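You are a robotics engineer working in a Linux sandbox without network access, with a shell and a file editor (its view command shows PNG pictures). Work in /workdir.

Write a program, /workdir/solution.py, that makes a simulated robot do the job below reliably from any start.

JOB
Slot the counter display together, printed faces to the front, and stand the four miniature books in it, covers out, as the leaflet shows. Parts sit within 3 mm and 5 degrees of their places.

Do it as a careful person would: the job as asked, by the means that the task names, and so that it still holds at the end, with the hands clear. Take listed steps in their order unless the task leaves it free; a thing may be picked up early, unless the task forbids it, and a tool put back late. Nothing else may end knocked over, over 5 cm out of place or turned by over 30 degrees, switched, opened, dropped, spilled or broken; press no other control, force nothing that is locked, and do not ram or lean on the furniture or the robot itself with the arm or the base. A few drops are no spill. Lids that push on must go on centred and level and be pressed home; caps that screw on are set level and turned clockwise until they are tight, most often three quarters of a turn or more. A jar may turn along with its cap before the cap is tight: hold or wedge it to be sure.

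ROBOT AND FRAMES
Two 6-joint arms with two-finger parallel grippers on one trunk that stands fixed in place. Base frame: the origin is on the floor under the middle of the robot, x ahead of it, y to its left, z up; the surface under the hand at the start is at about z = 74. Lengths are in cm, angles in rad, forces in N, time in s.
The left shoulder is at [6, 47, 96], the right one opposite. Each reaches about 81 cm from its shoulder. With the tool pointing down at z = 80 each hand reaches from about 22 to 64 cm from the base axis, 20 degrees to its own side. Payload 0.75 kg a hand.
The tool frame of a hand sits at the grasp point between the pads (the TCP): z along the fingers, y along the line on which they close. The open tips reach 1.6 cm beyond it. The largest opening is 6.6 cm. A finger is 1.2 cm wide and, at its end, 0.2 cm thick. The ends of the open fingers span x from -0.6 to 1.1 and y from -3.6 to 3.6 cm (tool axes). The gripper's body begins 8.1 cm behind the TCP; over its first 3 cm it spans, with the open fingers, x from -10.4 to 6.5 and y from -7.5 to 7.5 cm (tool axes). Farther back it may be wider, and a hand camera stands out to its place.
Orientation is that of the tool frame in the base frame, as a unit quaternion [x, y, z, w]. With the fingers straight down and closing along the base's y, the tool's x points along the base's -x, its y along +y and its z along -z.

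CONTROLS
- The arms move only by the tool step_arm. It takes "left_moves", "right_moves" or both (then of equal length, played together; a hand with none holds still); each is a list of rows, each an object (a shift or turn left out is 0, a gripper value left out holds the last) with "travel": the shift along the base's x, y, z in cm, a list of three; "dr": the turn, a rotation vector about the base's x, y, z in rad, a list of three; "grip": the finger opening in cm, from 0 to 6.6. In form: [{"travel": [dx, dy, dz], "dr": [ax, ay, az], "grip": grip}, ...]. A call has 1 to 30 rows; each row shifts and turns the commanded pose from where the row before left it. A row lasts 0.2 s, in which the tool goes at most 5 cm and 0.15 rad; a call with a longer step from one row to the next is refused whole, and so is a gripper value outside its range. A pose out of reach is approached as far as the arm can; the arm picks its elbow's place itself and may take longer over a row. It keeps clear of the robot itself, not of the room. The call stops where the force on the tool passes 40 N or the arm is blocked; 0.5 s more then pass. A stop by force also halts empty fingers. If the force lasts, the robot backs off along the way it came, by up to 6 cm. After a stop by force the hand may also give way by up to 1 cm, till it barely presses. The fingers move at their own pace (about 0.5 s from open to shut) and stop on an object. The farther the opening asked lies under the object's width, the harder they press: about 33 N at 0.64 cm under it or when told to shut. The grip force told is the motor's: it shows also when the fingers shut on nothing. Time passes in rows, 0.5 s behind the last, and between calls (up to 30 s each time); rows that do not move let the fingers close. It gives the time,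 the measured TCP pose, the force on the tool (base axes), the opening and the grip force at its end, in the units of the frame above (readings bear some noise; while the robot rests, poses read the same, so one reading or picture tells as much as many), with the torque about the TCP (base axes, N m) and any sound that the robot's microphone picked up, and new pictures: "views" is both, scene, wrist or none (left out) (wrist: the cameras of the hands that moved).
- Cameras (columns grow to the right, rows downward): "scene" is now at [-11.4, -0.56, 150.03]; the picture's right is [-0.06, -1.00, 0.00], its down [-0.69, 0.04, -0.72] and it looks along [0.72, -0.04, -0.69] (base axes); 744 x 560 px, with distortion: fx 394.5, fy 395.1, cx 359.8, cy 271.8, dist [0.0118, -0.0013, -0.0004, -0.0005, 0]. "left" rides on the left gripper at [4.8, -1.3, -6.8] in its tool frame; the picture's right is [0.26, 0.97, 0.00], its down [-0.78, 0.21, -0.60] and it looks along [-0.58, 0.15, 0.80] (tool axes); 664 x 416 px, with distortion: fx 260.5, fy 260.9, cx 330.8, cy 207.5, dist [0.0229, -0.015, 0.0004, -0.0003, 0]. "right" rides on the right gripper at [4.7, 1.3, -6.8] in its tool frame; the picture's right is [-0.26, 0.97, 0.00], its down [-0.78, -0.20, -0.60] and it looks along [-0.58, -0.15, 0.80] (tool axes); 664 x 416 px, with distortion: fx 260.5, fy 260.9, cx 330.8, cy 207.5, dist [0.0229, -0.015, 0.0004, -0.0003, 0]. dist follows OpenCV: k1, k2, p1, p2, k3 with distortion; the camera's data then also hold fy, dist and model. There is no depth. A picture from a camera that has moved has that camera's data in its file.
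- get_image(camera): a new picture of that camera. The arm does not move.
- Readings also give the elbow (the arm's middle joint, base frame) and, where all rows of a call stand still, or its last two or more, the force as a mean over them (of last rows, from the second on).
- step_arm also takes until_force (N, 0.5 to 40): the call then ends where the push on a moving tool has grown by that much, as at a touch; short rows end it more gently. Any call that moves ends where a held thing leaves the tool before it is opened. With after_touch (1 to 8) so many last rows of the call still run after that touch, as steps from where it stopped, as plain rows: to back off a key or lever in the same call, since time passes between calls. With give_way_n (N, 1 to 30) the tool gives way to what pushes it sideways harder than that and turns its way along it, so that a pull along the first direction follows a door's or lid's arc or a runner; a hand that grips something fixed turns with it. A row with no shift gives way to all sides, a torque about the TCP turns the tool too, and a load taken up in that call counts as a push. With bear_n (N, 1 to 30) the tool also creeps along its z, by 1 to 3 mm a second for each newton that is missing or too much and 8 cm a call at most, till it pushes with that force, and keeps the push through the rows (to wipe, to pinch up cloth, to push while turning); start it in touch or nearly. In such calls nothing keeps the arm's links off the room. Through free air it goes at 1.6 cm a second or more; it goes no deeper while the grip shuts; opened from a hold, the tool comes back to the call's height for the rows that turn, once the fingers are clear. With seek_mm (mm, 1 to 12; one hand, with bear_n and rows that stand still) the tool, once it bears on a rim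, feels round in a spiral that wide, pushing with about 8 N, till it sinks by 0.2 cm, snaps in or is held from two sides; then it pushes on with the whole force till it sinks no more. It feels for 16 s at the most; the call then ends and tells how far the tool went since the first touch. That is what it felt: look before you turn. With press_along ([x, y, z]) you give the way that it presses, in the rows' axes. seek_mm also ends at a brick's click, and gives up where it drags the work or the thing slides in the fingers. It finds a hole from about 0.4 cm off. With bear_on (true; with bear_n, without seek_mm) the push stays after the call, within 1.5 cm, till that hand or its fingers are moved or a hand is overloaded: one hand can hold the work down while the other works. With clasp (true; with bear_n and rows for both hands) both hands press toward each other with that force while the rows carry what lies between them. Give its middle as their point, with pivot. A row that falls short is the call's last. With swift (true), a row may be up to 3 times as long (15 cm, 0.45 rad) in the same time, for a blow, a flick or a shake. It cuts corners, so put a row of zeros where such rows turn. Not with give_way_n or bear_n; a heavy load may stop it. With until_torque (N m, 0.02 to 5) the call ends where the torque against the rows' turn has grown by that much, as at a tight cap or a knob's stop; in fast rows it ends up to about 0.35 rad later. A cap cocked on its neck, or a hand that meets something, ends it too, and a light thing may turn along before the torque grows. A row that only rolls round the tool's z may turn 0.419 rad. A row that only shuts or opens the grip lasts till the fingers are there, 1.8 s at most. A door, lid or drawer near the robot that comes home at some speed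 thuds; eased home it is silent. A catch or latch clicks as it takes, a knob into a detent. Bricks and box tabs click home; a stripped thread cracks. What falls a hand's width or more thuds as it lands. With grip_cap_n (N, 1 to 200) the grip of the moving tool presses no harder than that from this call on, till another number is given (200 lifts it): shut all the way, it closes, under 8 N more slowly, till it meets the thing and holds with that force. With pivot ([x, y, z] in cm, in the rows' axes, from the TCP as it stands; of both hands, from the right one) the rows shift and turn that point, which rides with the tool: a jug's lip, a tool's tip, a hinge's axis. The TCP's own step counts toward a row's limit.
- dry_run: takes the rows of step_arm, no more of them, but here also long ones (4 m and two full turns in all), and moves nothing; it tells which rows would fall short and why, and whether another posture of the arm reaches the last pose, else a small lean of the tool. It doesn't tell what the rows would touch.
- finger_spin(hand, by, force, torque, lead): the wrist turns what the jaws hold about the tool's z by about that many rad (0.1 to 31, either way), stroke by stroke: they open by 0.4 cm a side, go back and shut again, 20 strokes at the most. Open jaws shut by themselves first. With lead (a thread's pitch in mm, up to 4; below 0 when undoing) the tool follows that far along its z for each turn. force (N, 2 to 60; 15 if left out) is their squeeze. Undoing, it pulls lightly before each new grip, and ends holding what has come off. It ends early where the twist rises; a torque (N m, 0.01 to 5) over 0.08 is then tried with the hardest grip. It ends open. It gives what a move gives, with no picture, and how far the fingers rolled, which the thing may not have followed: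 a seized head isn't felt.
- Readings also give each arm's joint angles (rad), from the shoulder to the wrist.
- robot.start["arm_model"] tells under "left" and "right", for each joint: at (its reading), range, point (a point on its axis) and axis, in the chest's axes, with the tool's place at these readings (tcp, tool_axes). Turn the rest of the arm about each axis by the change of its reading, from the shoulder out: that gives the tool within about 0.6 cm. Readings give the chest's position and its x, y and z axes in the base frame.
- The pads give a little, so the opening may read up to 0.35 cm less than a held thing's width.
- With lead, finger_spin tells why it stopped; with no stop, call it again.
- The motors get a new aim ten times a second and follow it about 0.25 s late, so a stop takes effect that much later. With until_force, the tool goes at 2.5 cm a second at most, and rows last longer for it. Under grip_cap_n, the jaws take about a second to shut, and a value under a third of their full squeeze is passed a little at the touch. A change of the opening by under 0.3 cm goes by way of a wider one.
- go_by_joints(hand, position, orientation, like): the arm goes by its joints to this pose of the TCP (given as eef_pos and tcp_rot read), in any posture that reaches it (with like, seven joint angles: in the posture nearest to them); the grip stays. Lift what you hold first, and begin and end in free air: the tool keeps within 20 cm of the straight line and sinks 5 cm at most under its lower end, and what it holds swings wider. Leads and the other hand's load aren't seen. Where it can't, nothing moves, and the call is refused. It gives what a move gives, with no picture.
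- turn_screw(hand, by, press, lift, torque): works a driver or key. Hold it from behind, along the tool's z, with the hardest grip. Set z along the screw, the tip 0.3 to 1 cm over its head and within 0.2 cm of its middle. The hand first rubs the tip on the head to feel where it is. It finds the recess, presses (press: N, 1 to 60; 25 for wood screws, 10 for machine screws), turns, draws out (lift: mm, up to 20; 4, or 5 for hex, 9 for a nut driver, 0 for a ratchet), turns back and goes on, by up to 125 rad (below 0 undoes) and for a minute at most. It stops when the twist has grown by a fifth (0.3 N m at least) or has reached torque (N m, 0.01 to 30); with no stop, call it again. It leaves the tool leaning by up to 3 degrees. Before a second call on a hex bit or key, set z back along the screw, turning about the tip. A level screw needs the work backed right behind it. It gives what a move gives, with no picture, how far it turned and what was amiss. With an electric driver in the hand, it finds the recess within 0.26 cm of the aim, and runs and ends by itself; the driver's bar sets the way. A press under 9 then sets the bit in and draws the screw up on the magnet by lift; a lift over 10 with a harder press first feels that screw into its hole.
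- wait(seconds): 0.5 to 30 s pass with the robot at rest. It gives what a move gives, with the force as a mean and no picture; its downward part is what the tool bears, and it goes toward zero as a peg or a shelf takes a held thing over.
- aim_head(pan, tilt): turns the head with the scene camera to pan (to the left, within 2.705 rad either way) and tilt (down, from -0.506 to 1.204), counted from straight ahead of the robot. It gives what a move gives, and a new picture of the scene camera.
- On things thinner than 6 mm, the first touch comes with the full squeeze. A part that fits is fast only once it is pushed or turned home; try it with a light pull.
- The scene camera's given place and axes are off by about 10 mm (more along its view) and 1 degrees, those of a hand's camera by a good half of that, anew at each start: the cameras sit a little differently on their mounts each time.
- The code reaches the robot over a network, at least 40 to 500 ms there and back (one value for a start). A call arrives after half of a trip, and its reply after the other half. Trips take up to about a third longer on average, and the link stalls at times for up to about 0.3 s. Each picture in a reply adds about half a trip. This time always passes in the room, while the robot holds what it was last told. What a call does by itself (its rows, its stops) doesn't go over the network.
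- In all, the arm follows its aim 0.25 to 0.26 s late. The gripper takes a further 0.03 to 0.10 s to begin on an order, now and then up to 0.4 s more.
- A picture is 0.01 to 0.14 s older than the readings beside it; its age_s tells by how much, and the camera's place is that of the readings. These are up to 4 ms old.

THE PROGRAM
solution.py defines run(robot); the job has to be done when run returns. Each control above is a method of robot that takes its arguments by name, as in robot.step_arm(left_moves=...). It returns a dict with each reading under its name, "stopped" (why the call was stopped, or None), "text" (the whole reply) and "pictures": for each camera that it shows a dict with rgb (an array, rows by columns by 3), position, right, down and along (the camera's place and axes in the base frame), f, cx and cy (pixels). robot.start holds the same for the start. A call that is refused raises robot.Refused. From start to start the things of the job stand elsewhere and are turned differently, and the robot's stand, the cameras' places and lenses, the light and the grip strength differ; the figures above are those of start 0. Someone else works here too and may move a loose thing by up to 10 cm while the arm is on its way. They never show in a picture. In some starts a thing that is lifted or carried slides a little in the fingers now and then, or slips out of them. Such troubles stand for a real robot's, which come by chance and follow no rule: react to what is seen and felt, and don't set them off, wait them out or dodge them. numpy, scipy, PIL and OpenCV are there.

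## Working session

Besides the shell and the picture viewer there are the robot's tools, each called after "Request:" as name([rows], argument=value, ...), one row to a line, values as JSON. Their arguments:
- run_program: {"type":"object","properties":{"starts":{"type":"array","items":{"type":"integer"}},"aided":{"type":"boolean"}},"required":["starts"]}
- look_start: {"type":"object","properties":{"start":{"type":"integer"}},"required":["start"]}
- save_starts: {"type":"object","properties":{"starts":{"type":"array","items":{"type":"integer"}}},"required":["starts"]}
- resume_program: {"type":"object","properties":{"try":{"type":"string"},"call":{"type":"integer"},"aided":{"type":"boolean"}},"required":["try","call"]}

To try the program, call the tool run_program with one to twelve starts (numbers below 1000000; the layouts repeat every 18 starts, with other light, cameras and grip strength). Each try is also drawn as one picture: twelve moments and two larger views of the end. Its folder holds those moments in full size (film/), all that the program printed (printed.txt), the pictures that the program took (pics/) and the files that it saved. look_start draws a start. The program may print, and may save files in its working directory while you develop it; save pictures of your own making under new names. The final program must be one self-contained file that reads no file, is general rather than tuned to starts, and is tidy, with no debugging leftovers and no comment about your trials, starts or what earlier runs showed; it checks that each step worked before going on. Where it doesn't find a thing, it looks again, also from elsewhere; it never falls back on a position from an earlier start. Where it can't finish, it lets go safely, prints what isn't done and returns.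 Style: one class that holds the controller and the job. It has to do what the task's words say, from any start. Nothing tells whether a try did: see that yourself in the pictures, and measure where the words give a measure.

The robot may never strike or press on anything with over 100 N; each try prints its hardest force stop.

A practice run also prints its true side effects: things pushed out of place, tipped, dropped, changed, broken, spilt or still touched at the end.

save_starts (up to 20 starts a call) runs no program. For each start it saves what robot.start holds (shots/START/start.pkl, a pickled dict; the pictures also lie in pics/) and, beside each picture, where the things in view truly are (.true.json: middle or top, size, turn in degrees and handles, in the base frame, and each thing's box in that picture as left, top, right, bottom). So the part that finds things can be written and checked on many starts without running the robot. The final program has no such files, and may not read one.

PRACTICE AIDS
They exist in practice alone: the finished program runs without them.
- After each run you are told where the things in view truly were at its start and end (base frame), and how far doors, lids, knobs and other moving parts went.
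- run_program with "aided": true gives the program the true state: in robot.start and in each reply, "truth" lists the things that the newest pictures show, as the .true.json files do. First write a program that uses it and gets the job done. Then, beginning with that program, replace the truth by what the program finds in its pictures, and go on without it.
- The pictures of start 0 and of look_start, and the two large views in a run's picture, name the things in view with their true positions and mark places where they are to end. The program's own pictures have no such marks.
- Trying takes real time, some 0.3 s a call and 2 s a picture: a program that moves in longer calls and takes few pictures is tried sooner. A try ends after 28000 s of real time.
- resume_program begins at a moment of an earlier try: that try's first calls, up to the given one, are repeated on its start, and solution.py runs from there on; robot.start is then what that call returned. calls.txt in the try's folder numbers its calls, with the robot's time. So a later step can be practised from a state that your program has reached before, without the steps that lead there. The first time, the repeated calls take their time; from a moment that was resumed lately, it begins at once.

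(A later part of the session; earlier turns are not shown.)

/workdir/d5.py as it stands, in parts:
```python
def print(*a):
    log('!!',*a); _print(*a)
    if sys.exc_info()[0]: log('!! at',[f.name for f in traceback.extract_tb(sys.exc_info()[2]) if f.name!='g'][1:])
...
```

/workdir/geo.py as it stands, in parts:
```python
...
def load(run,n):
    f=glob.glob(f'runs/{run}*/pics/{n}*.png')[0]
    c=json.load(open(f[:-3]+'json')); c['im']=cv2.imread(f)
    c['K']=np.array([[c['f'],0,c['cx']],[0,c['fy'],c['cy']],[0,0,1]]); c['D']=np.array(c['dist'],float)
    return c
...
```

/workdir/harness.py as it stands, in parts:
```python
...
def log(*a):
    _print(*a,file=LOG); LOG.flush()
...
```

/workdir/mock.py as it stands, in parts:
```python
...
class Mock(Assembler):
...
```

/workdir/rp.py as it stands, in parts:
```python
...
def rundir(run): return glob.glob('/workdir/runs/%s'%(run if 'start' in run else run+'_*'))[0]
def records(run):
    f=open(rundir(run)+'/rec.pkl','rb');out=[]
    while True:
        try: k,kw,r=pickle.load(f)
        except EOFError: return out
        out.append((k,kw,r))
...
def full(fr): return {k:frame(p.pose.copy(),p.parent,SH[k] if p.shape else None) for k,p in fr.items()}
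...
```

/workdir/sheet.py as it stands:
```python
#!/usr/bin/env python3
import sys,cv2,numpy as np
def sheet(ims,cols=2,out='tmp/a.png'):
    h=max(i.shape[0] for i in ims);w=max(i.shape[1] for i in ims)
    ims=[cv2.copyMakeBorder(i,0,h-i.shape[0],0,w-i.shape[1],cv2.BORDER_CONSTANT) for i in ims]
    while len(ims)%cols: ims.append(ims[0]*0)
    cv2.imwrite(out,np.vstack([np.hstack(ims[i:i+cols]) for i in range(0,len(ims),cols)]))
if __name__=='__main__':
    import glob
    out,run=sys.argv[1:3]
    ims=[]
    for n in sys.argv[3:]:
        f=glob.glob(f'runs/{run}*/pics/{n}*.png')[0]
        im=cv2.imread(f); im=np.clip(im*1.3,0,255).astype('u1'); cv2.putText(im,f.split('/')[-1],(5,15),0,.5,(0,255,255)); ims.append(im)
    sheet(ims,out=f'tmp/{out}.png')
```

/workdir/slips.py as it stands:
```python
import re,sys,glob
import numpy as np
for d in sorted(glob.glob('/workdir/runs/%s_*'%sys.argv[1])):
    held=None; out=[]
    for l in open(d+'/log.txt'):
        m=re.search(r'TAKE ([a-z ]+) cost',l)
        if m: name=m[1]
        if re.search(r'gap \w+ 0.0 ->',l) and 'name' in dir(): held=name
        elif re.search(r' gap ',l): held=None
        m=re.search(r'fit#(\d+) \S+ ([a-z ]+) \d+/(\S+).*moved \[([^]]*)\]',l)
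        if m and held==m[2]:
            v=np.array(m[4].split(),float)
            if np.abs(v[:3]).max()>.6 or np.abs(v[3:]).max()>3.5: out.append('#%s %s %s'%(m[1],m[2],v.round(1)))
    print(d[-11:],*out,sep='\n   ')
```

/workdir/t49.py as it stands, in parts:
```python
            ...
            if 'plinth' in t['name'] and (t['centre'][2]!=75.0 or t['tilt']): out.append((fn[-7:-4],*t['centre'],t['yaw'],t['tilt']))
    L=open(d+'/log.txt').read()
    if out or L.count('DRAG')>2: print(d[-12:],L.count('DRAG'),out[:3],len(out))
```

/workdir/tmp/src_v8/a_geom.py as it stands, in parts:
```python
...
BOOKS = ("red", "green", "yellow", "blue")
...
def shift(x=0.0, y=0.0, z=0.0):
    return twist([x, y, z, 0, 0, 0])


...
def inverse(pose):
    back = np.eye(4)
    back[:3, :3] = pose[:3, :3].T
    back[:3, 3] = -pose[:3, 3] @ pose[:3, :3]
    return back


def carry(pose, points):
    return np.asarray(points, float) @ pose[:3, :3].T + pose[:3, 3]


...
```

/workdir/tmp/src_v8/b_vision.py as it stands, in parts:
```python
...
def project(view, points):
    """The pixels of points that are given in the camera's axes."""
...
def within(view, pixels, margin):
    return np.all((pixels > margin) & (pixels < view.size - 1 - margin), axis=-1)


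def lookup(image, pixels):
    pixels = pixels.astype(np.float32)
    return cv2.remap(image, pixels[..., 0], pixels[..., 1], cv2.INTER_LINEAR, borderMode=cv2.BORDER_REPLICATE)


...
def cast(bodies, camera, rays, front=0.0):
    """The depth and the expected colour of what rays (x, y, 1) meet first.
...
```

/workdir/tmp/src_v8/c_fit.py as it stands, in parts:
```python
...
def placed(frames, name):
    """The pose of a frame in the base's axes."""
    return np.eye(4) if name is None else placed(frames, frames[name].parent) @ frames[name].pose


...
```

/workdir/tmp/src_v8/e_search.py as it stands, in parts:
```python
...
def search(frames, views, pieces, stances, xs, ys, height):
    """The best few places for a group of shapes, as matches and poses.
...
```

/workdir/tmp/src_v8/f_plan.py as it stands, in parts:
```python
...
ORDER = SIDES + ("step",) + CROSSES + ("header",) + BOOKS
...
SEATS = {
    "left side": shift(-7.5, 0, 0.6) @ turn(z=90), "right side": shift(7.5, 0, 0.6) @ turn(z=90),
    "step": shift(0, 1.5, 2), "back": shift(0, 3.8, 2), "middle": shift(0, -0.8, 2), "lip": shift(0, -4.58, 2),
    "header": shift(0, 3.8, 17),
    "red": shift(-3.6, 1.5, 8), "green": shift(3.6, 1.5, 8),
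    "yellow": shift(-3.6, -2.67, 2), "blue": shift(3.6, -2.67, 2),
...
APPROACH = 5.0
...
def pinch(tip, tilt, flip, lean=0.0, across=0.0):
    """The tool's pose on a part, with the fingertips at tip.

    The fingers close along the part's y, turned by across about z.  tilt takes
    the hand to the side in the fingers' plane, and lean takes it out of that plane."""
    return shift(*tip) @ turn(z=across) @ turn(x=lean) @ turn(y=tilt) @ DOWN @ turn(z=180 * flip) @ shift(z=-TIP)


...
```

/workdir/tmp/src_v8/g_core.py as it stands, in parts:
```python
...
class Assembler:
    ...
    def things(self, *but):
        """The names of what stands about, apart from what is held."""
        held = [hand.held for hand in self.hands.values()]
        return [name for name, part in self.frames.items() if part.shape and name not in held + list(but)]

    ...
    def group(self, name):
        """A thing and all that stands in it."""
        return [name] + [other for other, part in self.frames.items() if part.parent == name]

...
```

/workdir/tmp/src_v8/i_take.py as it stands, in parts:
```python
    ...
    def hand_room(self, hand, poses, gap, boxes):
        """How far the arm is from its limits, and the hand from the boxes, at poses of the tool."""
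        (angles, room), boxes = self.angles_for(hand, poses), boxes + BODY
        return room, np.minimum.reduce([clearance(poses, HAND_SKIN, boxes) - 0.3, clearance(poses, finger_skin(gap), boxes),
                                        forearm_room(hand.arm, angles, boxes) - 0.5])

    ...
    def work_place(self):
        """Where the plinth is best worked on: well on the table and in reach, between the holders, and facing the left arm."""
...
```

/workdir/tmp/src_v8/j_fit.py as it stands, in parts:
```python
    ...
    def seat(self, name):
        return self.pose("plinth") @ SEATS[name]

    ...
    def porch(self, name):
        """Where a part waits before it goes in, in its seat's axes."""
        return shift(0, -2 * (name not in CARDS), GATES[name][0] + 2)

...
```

View /workdir/tmp/a.png

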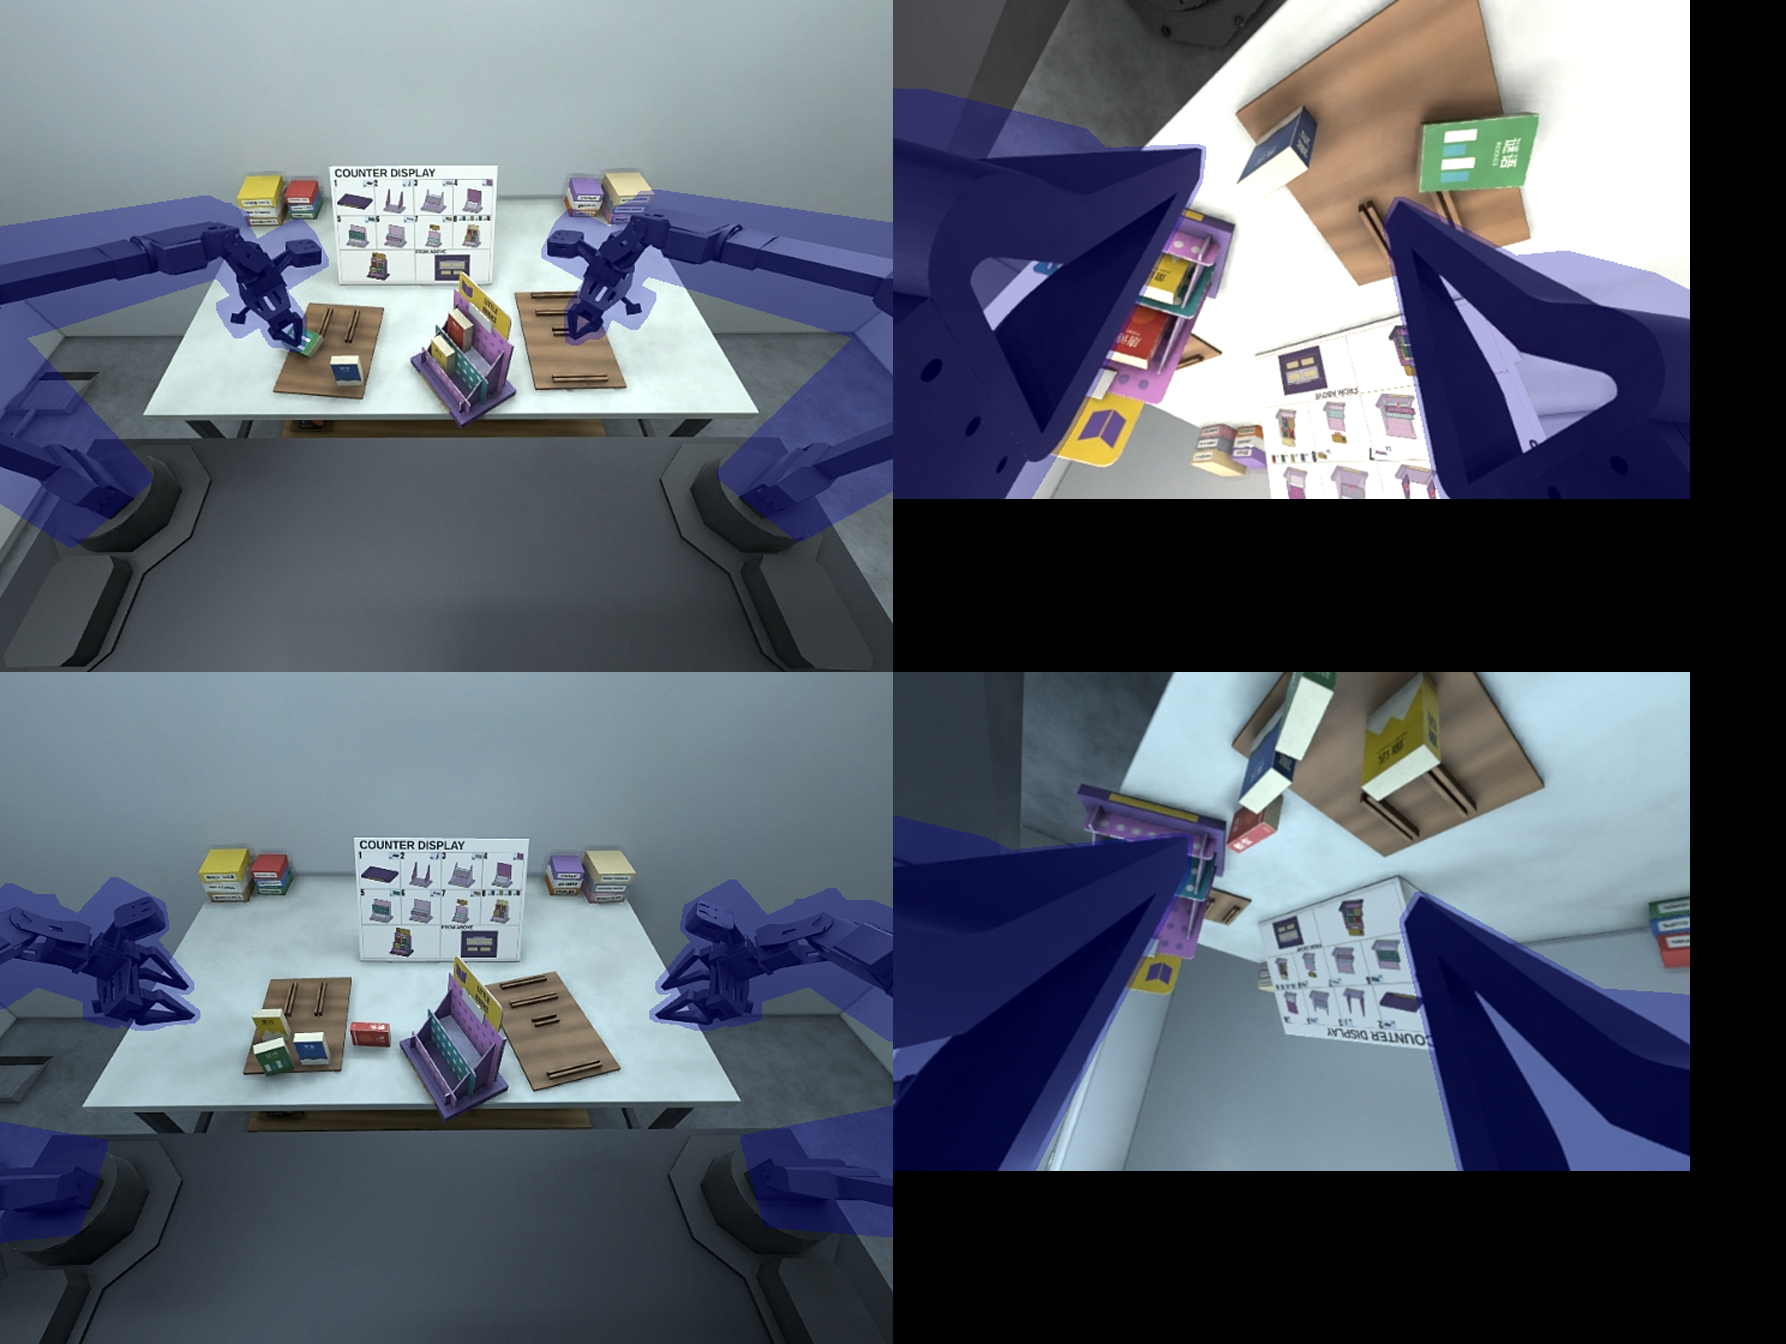

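```bash
cd /workdir && for f in runs/0[12]*_start*/log.txt; do grep -H -B6 -A1 "held thing left\|slipped out" $f | grep -v "fit#\|stroke\|reckon\|THRUST" | sed 's/.*runs\///; s/\/log.txt//' | cut -c1-170 | grep "held thing\|at \[\|slipped" ; done; python3 - <<'E'
import glob,re
for f in sorted(glob.glob('/workdir/runs/0[12]*_start*/log.txt')):
    last=None
    for l in open(f):
        m=re.search(r'TAKE (.*?) cost',l)
        if m: last=m.group(1)
        if 'held thing left' in l: print(f.split('/')[3],last)
E
```

```text
023_start39:!! Trouble: the left arm was stopped: stopped in row 6 (left hand): the held thing left the tool; the commanded pose is now the measured one
023_start39-!! at ['assemble', 'next_book', 'turn_book', 'take', 'take', 'slide', 'slide', 'play', 'send']
023_start39:!! Trouble: the left arm was stopped: stopped in row 6 (left hand): the held thing left the tool; the commanded pose is now the measured one
023_start39-!! at ['assemble', 'next_book', 'turn_book', 'take', 'take', 'slide', 'slide', 'play', 'send']
026_start68:!! Trouble: the left arm was stopped: stopped in row 30 (left hand): the held thing left the tool; the commanded pose is now the measured one
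026_start68-!! at ['assemble', 'set_plinth', 'set_plinth', 'drag', 'drag', 'play', 'send']
026_start69:!! Trouble: the right arm was stopped: stopped in row 14 (right hand): the held thing left the tool; the commanded pose is now the measured one
026_start69-!! at ['assemble', 'set_plinth', 'set_plinth', 'drag', 'drag', 'play', 'send']
026_start79:!! Trouble: the right arm was stopped: stopped in row 13 (right hand): the held thing left the tool; the commanded pose is now the measured one
026_start79-!! at ['assemble', 'fit_in', 'fit_in', 'fetch', 'travel', 'play', 'send']
027_start83:!! Trouble: the left arm was stopped: stopped in row 6 (left hand): the held thing left the tool; the commanded pose is now the measured one
027_start83-!! at ['assemble', 'fit_in', 'fit_in', 'fetch', 'take', 'take', 'slide', 'slide', 'play', 'send']
028_start100:!! Trouble: the left arm was stopped: stopped in row 14 (left hand): the held thing left the tool; the commanded pose is now the measured one
028_start100-!! at ['assemble', 'fit_in', 'fit_in', 'fetch', 'travel', 'play', 'send']
028_start104:!! Trouble: the left arm was stopped: stopped in row 25 (left hand): the held thing left the tool; the commanded pose is now the measured one
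028_start104-!! at ['assemble', 'set_plinth', 'set_plinth', 'drag', 'drag', 'play', 'send']
029_start114:!! Trouble: the left arm was stopped: stopped in row 19 (left hand): the held thing left the tool; the commanded pose is now the measured one
029_start114-!! at ['assemble', 'fit_in', 'fit_in', 'fetch', 'travel', 'play', 'send']
029_start120:!! Trouble: the left arm was stopped: stopped in row 10 (left hand): the held thing left the tool; the commanded pose is now the measured one
029_start120-!! at ['assemble', 'fit_in', 'fit_in', 'fetch', 'travel', 'play', 'send']
029_start123:!! Trouble: the left arm was stopped: stopped in row 6 (left hand): the held thing left the tool; the commanded pose is now the measured one
029_start123-!! at ['assemble', 'fit_in', 'fit_in', 'fetch', 'take', 'take', 'slide', 'slide', 'play', 'send']
023_start39 red
023_start39 red
026_start68 None
026_start69 None
026_start79 lip
027_start83 red
028_start100 left side
028_start104 None
029_start114 green
029_start120 red
029_start123 red
```

```bash
cd /workdir && cat > t50.py <<'E'
from rp import *
# rectify book faces from saved fits
best={}
faces={'front':(lambda u,v:(u*2.8,-1.1+0*u,v*8.2),(0,-1,0),(112,164)),'back':(lambda u,v:(-u*2.8,1.1+0*u,v*8.2),(0,1,0),(112,164)),
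       'spine':(lambda u,v:(-2.8+0*u,-u*1.1,v*8.2),(-1,0,0),(44,164))}
for run in sys.argv[1:]:
    for fn in sorted(glob.glob(rundir(run)+'/fit_*.pkl')):
        d=pickle.load(open(fn,'rb'))
        if d['names'][0] not in BOOKS and int(fn[-7:-4])>12: continue
        fr=full(d['after'])
        for v in d['views']:
            w=Record(**v); cam=placed(fr,w.camera); hid=cv2.imdecode(v['hid'],0); img=None
            for b in BOOKS:
                if b not in fr: continue
                P=inverse(cam)@placed(fr,b)
                for k,(g,n,size) in faces.items():
                    u,vv=np.meshgrid(np.linspace(-1,1,size[0]),np.linspace(1,0,size[1]))
                    pts=carry(P,np.stack(g(u,vv),-1)); c=pts[82,size[0]//2]
                    q=-(P[:3,:3]@n)@c/np.linalg.norm(c)**3*w.focal[0]**2
                    if q<=0 or c[2]<3: continue
                    px=project(w,pts)
                    if not within(w,px,2).all(): continue
                    s=pts[::12,::12].reshape(-1,3)
                    bodies=[(p.shape,inverse(cam)@placed(fr,nm)) for nm,p in fr.items() if p.shape]
                    vis=((cast(bodies,cam,s/s[:,2:])[0]>s[:,2]-.2)&(lookup(hid,px[::12,::12]).ravel()==0)).mean()
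                    q*=vis**6
                    if q>best.get((run,b,k),(0,))[0]:
                        if img is None: img=cv2.imdecode(v['png'],1)
                        best[run,b,k]=q,lookup(img,px)[...,::-1]
rows=[]
for run in sys.argv[1:]:
    rows.append(np.hstack([np.pad(best.get((run,b,k),(0,np.zeros((164,faces[k][2][0],3),'u1')))[1],((4,4),(4,4),(0,0))) for b in BOOKS for k in faces]))
cv2.imwrite('/workdir/tmp/a.png',cv2.resize(np.vstack(rows),None,fx=1.3,fy=1.3))
E
time python3 t50.py 029_start112 029_start115 029_start116 029_start117 029_start118 029_start121
```

```text
real	0m37.464s
user	0m34.540s
sys	0m0.649s
```

View /workdir/tmp/a.png

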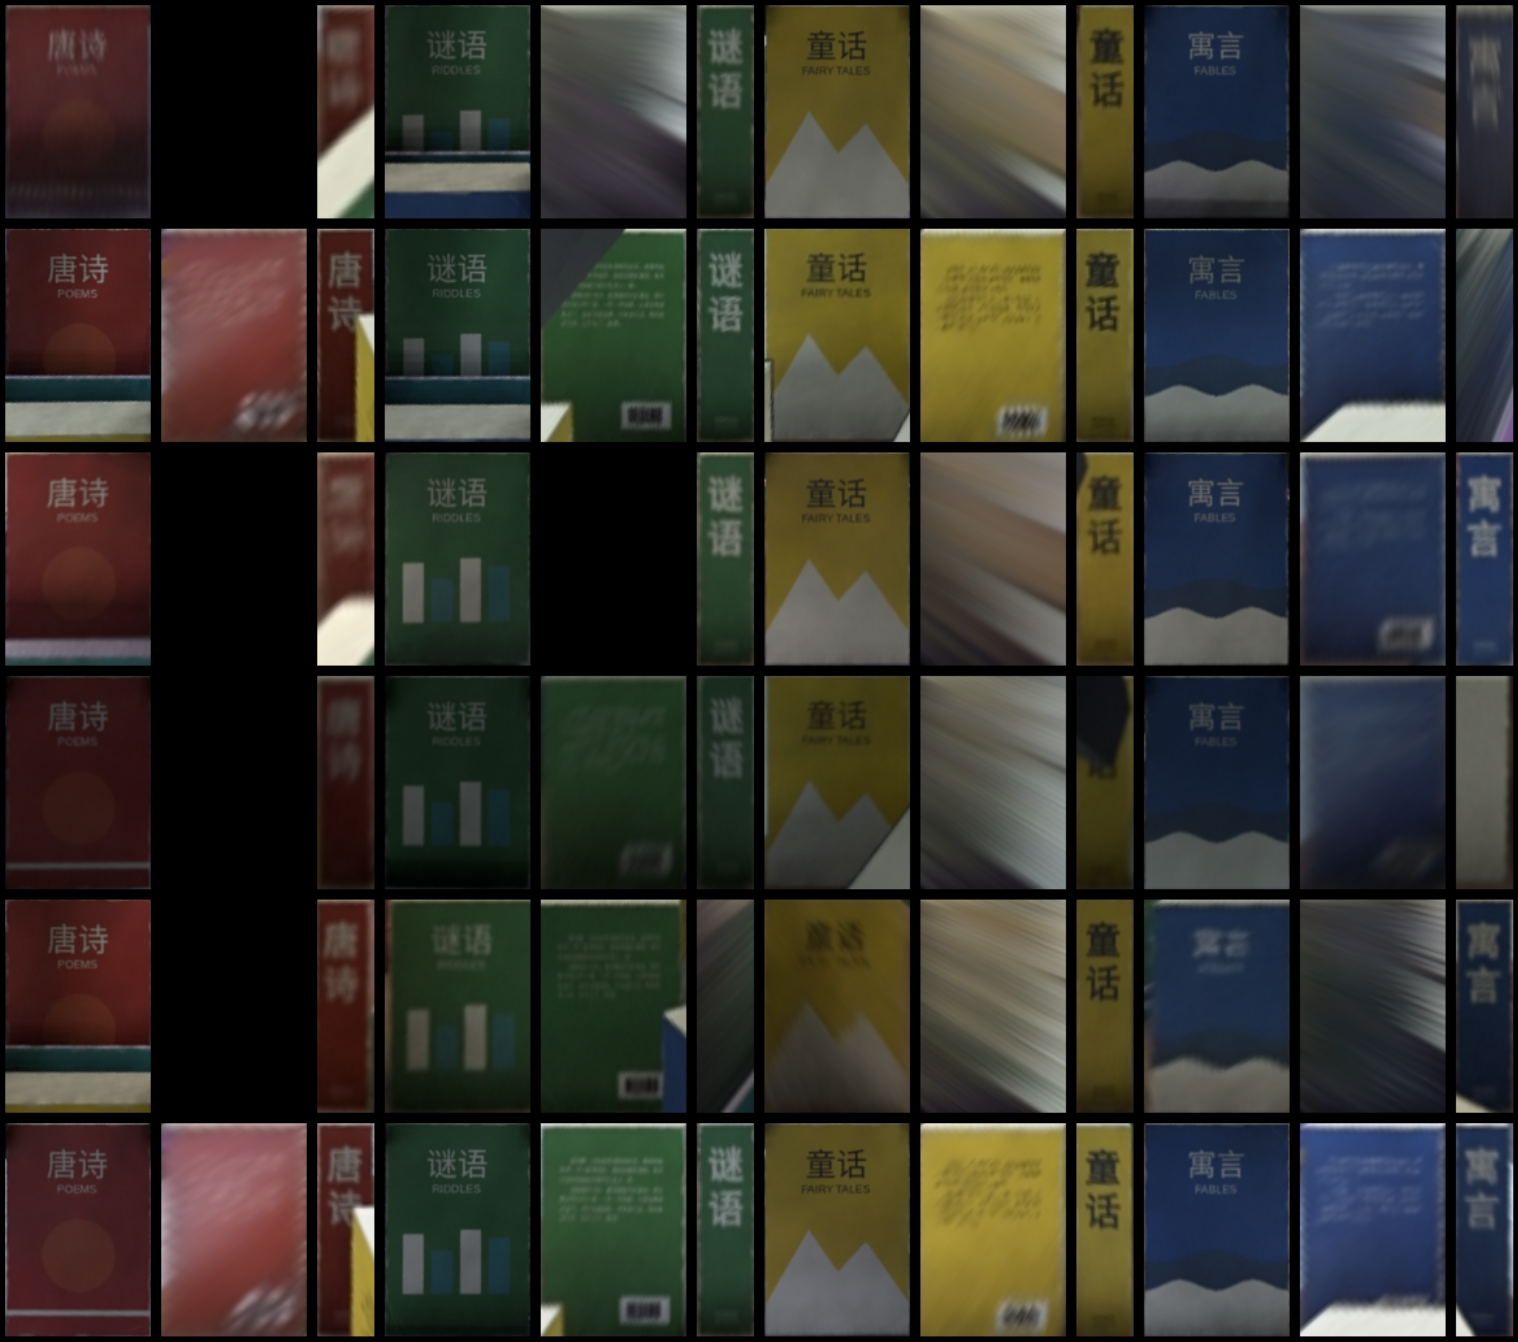

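```bash
cd /workdir && python3 - <<'E'
from rp import *
for run in ('023_start39','026_start79','027_start83','028_start100','029_start114','029_start120','029_start123'):
    R=records(run)
    for i,(k,kw,r) in enumerate(R):
        if 'held thing left' in (r.get('stopped') or ''):
            h='left' if 'left_moves' in kw else 'right'
            print(run,i,'t',r['time'])
            for j in range(i-2,i+2):
                kk,w,q=R[j]
                if h+'_finger_gap' in q: print('   ',kk,len(w.get(h+'_moves',[])),q['time'],q[h+'_eef_pos'],q[h+'_finger_gap'],q[h+'_finger_force'],[l for l in q['text'].split('\n') if 'sound' in l or 'heard' in l][:1])
E
python3 slips.py 028 | grep -A8 start100; python3 slips.py 026 | grep -A8 start79;  python3 slips.py 027 | grep -A8 start83; cat mock.py
```

```text
023_start39 428 t 908.3
    step_arm 17 904.2 [43.86, 10.74, 83.18] 6.59 0.0 []
    step_arm 1 906.0 [43.85, 10.75, 83.15] 5.52 20.0 []
    step_arm 6 908.3 [43.9, 10.69, 85.88] 0.0 16.0 []
    wait 0 910.1 [43.9, 10.69, 85.87] 0.0 15.3 []
023_start39 446 t 955.0
    step_arm 17 950.5 [43.52, 10.67, 83.15] 6.59 0.0 []
    step_arm 1 952.3 [43.56, 10.66, 83.11] 5.53 20.5 []
    step_arm 6 955.0 [43.52, 10.62, 85.67] 0.0 16.1 []
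    wait 0 956.8 [43.52, 10.62, 85.67] 0.0 15.9 []
026_start79 269 t 496.1
    step_arm 1 487.8 [29.5, -38.82, 78.46] 0.19 33.2 []
    step_arm 6 489.6 [29.45, -38.96, 80.82] 0.19 33.1 []
    step_arm 30 496.1 [37.45, -33.99, 96.87] 0.0 25.8 ['heard: thud']
    wait 0 497.8 [37.45, -34.0, 96.86] 0.0 25.6 []
027_start83 354 t 826.3
    step_arm 18 821.7 [48.59, 19.24, 83.16] 6.54 0.0 []
    step_arm 1 823.5 [48.68, 19.21, 83.17] 5.53 21.8 []
    step_arm 6 826.3 [48.77, 19.32, 85.83] 0.01 17.3 []
    wait 0 828.1 [48.77, 19.32, 85.84] 0.01 17.2 []
028_start100 36 t 94.1
    step_arm 1 88.3 [60.3, 24.23, 87.95] 0.18 26.9 []
    step_arm 6 90.4 [60.33, 24.18, 90.57] 0.18 27.4 []
    step_arm 25 94.1 [54.48, 3.67, 99.57] 0.0 19.5 []
    wait 0 95.9 [54.56, 3.77, 99.51] 0.0 19.9 []
029_start114 401 t 916.3
    step_arm 1 909.5 [35.61, 32.26, 83.12] 5.54 32.6 []
    step_arm 6 911.7 [35.12, 32.44, 85.04] 5.54 32.9 []
    step_arm 30 916.3 [37.79, 15.8, 97.32] 0.0 24.4 ['heard: thud']
    wait 0 918.2 [37.79, 15.84, 97.31] 0.0 24.6 []
029_start120 310 t 748.2
    step_arm 1 743.1 [42.96, 23.32, 82.93] 5.5 33.2 []
    step_arm 6 745.3 [42.88, 23.39, 85.11] 5.5 33.0 []
    step_arm 23 748.2 [42.59, 14.05, 89.32] 0.0 25.1 []
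    wait 0 750.2 [42.63, 14.12, 89.25] 0.0 25.1 []
029_start123 454 t 1010.3
    step_arm 19 1005.9 [39.2, 18.31, 83.72] 6.61 0.1 []
    step_arm 1 1007.5 [39.33, 18.22, 83.77] 5.48 33.3 []
    step_arm 6 1010.3 [39.37, 18.07, 86.16] 0.0 25.7 []
    wait 0 1012.1 [39.36, 18.08, 86.16] 0.0 25.5 []
28_start100
28_start101
   #34 back [-0.8 -0.1 -0.3 -0.1  2.9  0.1]
   #57 lip [-0.1  0.1 -0.7 -1.1 -1.5  0. ]
28_start102
   #15 right side [ 0.8  0.1 -0.3  0.1 -4.3  0.4]
   #114 blue [ 0.1 -0.2 -0.7 -0.8 -0.6  0.3]
28_start103
   #88 red [ 0.  -0.8 -1.  -5.6 -0.4  0. ]
026_start79
   #10 left side [ 1.3 -0.3 -0.1 -0.5 -0.9 -0.4]
   #18 right side [ 0.1  0.1 -0.7  1.3 -0.2  0.1]
026_start80
   #42 back [ 1.1 -0.1 -0.  -0.7 -4.2 -0.1]
   #45 back [ 1.3  0.1 -0.   0.2 -4.6 -0.2]
026_start81
   #54 back [ 0.6  0.   0.1  0.  -2.4 -0. ]
026_start82
027_start83
027_start84
   #24 step [ 0.2 -0.  -0.3  0.3 -4.5 -0.6]
027_start86
   #43 back [ 0.6  0.   0.1  0.1 -3.1  0.1]
027_start91
027_start93
   #45 back [ 0.6  0.   0.  -0.  -2.4 -0. ]
   #75 header [ 0.2 -0.  -0.6 -0.5 -1.6  0.8]
"""kinematic dry run of the plan on the true layouts"""
exec(open('/workdir/rp.py').read().split("if __name__")[0])
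def truth_frames(things):
    fr={}
    for t in things:
        n=t['name']
        if 'book' in n: k=n.split()[0]; yaw=t['yaw']+90
        elif n in NAMES and NAMES[n] in STANDS+('step',): k=NAMES[n]; yaw=t['yaw']
        else: continue
        fr[k]=frame(shift(*t['centre'])@turn(z=yaw)@shift(z=-t['size'][2]/2),None,SH[k])
    for c,(h,p) in RACKS.items(): fr[c]=frame(p,h,SH[c])
    return fr
import collections; T=collections.Counter()
class Mock(Assembler):
    def __init__(s,n):
        d=pickle.load(open(f'/workdir/shots/{n}/start.pkl','rb'))
        super().__init__(Record(start=d,Refused=ValueError,wait=lambda **k:None)); s.rows=0; s.pics=0; s.out=[]
        s.frames.update(truth_frames(json.load(open(f'/workdir/shots/{n}/pics/000_scene.true.json'))['things']))
        s.votes=dict.fromkeys(s.votes,9.); s.front=22.5 if n in(7,9) else 32.5 if n in(1,4,8,10,11,14) else 27.5
        for h in s.hands.values():
            v=develop(d['pictures'][h.name],np.ones(3)); s.lenses[h.name]=Record(size=v.size,focal=v.focal,centre=v.centre,dist=v.dist)
            s.play(h,s.angles_for(h,shift(32,38*h.side,101)@turn(z=-62*h.side)@turn(y=-33)@DOWN)[0])
    def note(s,r):
        if r: super().note(r)
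    def play(s,h,path,gap=None,free=True):
        s.rows+=len(path)+3; h.angles=path[-1]; h.gap=h.gap if gap is None else gap; s.frames[h.name].pose=s.tool_at(h,h.angles)[0]
    def send(s,h,aims,gap=None): s.rows+=len(aims)+2
    def stroke(s,h,start,end,*a,**k):
        s.play(h,s.path_for(h,[start,*line(start,end,.28)]))
    def route(s,*a):
        t=time.time(); r=super().route(*a); T['route']+=time.time()-t; return r
    def turn_book(s,n): s.out.append('TURN'); super().turn_book(n)
    def put(s,h,g):
        s.out.append('put %s %.0f'%((g[:2,3]-s.pose(h.held)[:2,3]).round(),yaw_of(g))); super().put(h,g)
    def expect(s,name,*c):
        s.inspect(name); s.pics+=len(c)
        if s.frames[name].parent=='plinth': s.frames[name].pose=SEATS[name]
    def likeliest(s,*a): pass
    def look(s,*a): pass
    def set_gap(s,h,g): h.gap=g if g>0 else s.width
    def inspect(s,name,*c,**k):
        s.width=2.3 if name=='plinth' else 4 if name=='step' else 5.6 if name in BOOKS else .25; return True
    def choose(s,hand,name,*a,**k):
        t=time.time(); g=super().choose(hand,name,*a,**k); T['choose']+=time.time()-t; return g
    def take(s,hand,name,g):
        s.out.append('%s:%.1f t%.0f'%(name[:4],g.cost,np.arccos(-g.taking[2,2])/DEG)); super().take(hand,name,g)
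    def drag(s,path):
        y=yaw_of(s.pose('plinth')); super().drag(path); s.out.append('drag %.0f r%.1f'%(wrap(yaw_of(s.pose('plinth'))-y),s.plinth_room(path).min())+' f%.1f'%s.footing(path).min())
if __name__=='__main__':
    import traceback
    for n in map(int,sys.argv[2:] or range(18)):
        m=Mock(n); t=time.time()
        try: exec(sys.argv[1])
        except RuntimeError as e: m.out.append('FAIL %s @%s'%(e,[f.name for f in traceback.extract_tb(e.__traceback__)][2:]))
        print(n,m.pose('plinth')[:2,3],'%.0fs %dp %.0fcpu'%(m.rows*.2,m.pics,time.time()-t),' | '.join(m.out))
```

```bash
cd /workdir && cat > t51.py <<'E'
exec(open('/workdir/mock.py').read().split("if __name__")[0])
m=Mock(0)
m.frames['plinth'].pose=m.work_place()
for n in ORDER: m.frames[n].parent='plinth'; m.frames[n].pose=SEATS[n]
h=m.hands['left']
for name in BOOKS:
    boxes=m.boxes(m.things(name))
    print(name)
    for sink in (1.25,1.75,2.25,2.75,3.25):
        row=[]
        for y in (0,-0.3):
          for tilt in (25,30,35,45,55):
            best=-9
            for flip in (0,1):
                g=pinch((0,y,8.2-sink),tilt,flip,0,-90)
                poses=m.seat(name)@np.array([g,g@shift(z=-APPROACH),m.porch(name)@g,shift(z=2)@g])
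                room,clear=m.hand_room(h,poses,6.35,boxes)
                if room.min()>0.3: best=max(best,clear.min())
            row.append(best)
        print('  ',sink,np.array(row))
E
python3 t51.py
```

```text
Traceback (most recent call last):
  File "/workdir/t51.py", line 1, in <module>
    exec(open('/workdir/mock.py').read().split("if __name__")[0])
    ~~~~^^^^^^^^^^^^^^^^^^^^^^^^^^^^^^^^^^^^^^^^^^^^^^^^^^^^^^^^^
  File "<string>", line 2
    exec(open('/workdir/rp.py').read().split("
                                             ^
SyntaxError: unterminated string literal (detected at line 2)
```

```bash
cd /workdir && sed -i '1s/.*/from mock import */' t51.py && python3 t51.py
```

```text
red
   1.25 [ 0.52  0.52  0.51  0.47 -9.    0.52  0.52  0.51  0.47 -9.  ]
   1.75 [ 0.36  0.36  0.36  0.37 -9.    0.38  0.38  0.39  0.4  -9.  ]
   2.25 [ 0.12  0.12  0.11  0.1  -9.    0.12  0.12  0.11  0.1  -9.  ]
   2.75 [ 0.05  0.05  0.06  0.1  -9.    0.1   0.1   0.1   0.1  -9.  ]
   3.25 [-0.18 -0.2  -0.2   0.03 -9.   -0.18 -0.2  -0.18  0.1  -9.  ]
green
   1.25 [ 0.52  0.52  0.51  0.49 -9.    0.52  0.52  0.65  0.64 -9.  ]
   1.75 [ 0.36  0.36  0.39  0.38 -9.    0.38  0.38  0.4   0.4  -9.  ]
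   2.25 [ 0.12  0.12  0.2   0.14 -9.    0.12  0.21  0.2   0.14 -9.  ]
   2.75 [ 0.05  0.05  0.08  0.1  -9.    0.1   0.1   0.1   0.1  -9.  ]
   3.25 [-0.18 -0.13 -0.16  0.03 -9.   -0.18 -0.13 -0.16  0.1  -9.  ]
yellow
   1.25 [ 0.36  0.39  0.37 -9.   -9.    0.52  0.52  0.51 -9.   -9.  ]
   1.75 [ 0.36  0.36  0.36 -9.   -9.    0.36  0.36  0.36 -9.   -9.  ]
   2.25 [ 0.12  0.12  0.11 -9.   -9.    0.12  0.12  0.11 -9.   -9.  ]
   2.75 [ 0.05  0.05  0.05 -9.   -9.    0.05  0.05  0.05 -9.   -9.  ]
   3.25 [-0.18 -0.2  -0.2  -9.   -9.   -0.18 -0.2  -0.18 -9.   -9.  ]
blue
   1.25 [ 0.36  0.39  0.37 -9.   -9.    0.52  0.52  0.51 -9.   -9.  ]
   1.75 [ 0.36  0.36  0.36 -9.   -9.    0.36  0.36  0.36 -9.   -9.  ]
   2.25 [ 0.12  0.12  0.13 -9.   -9.    0.2   0.21  0.2  -9.   -9.  ]
   2.75 [ 0.05  0.06  0.08 -9.   -9.    0.05  0.06  0.08 -9.   -9.  ]
   3.25 [-0.12 -0.13 -0.16 -9.   -9.   -0.12 -0.13 -0.16 -9.   -9.  ]
```

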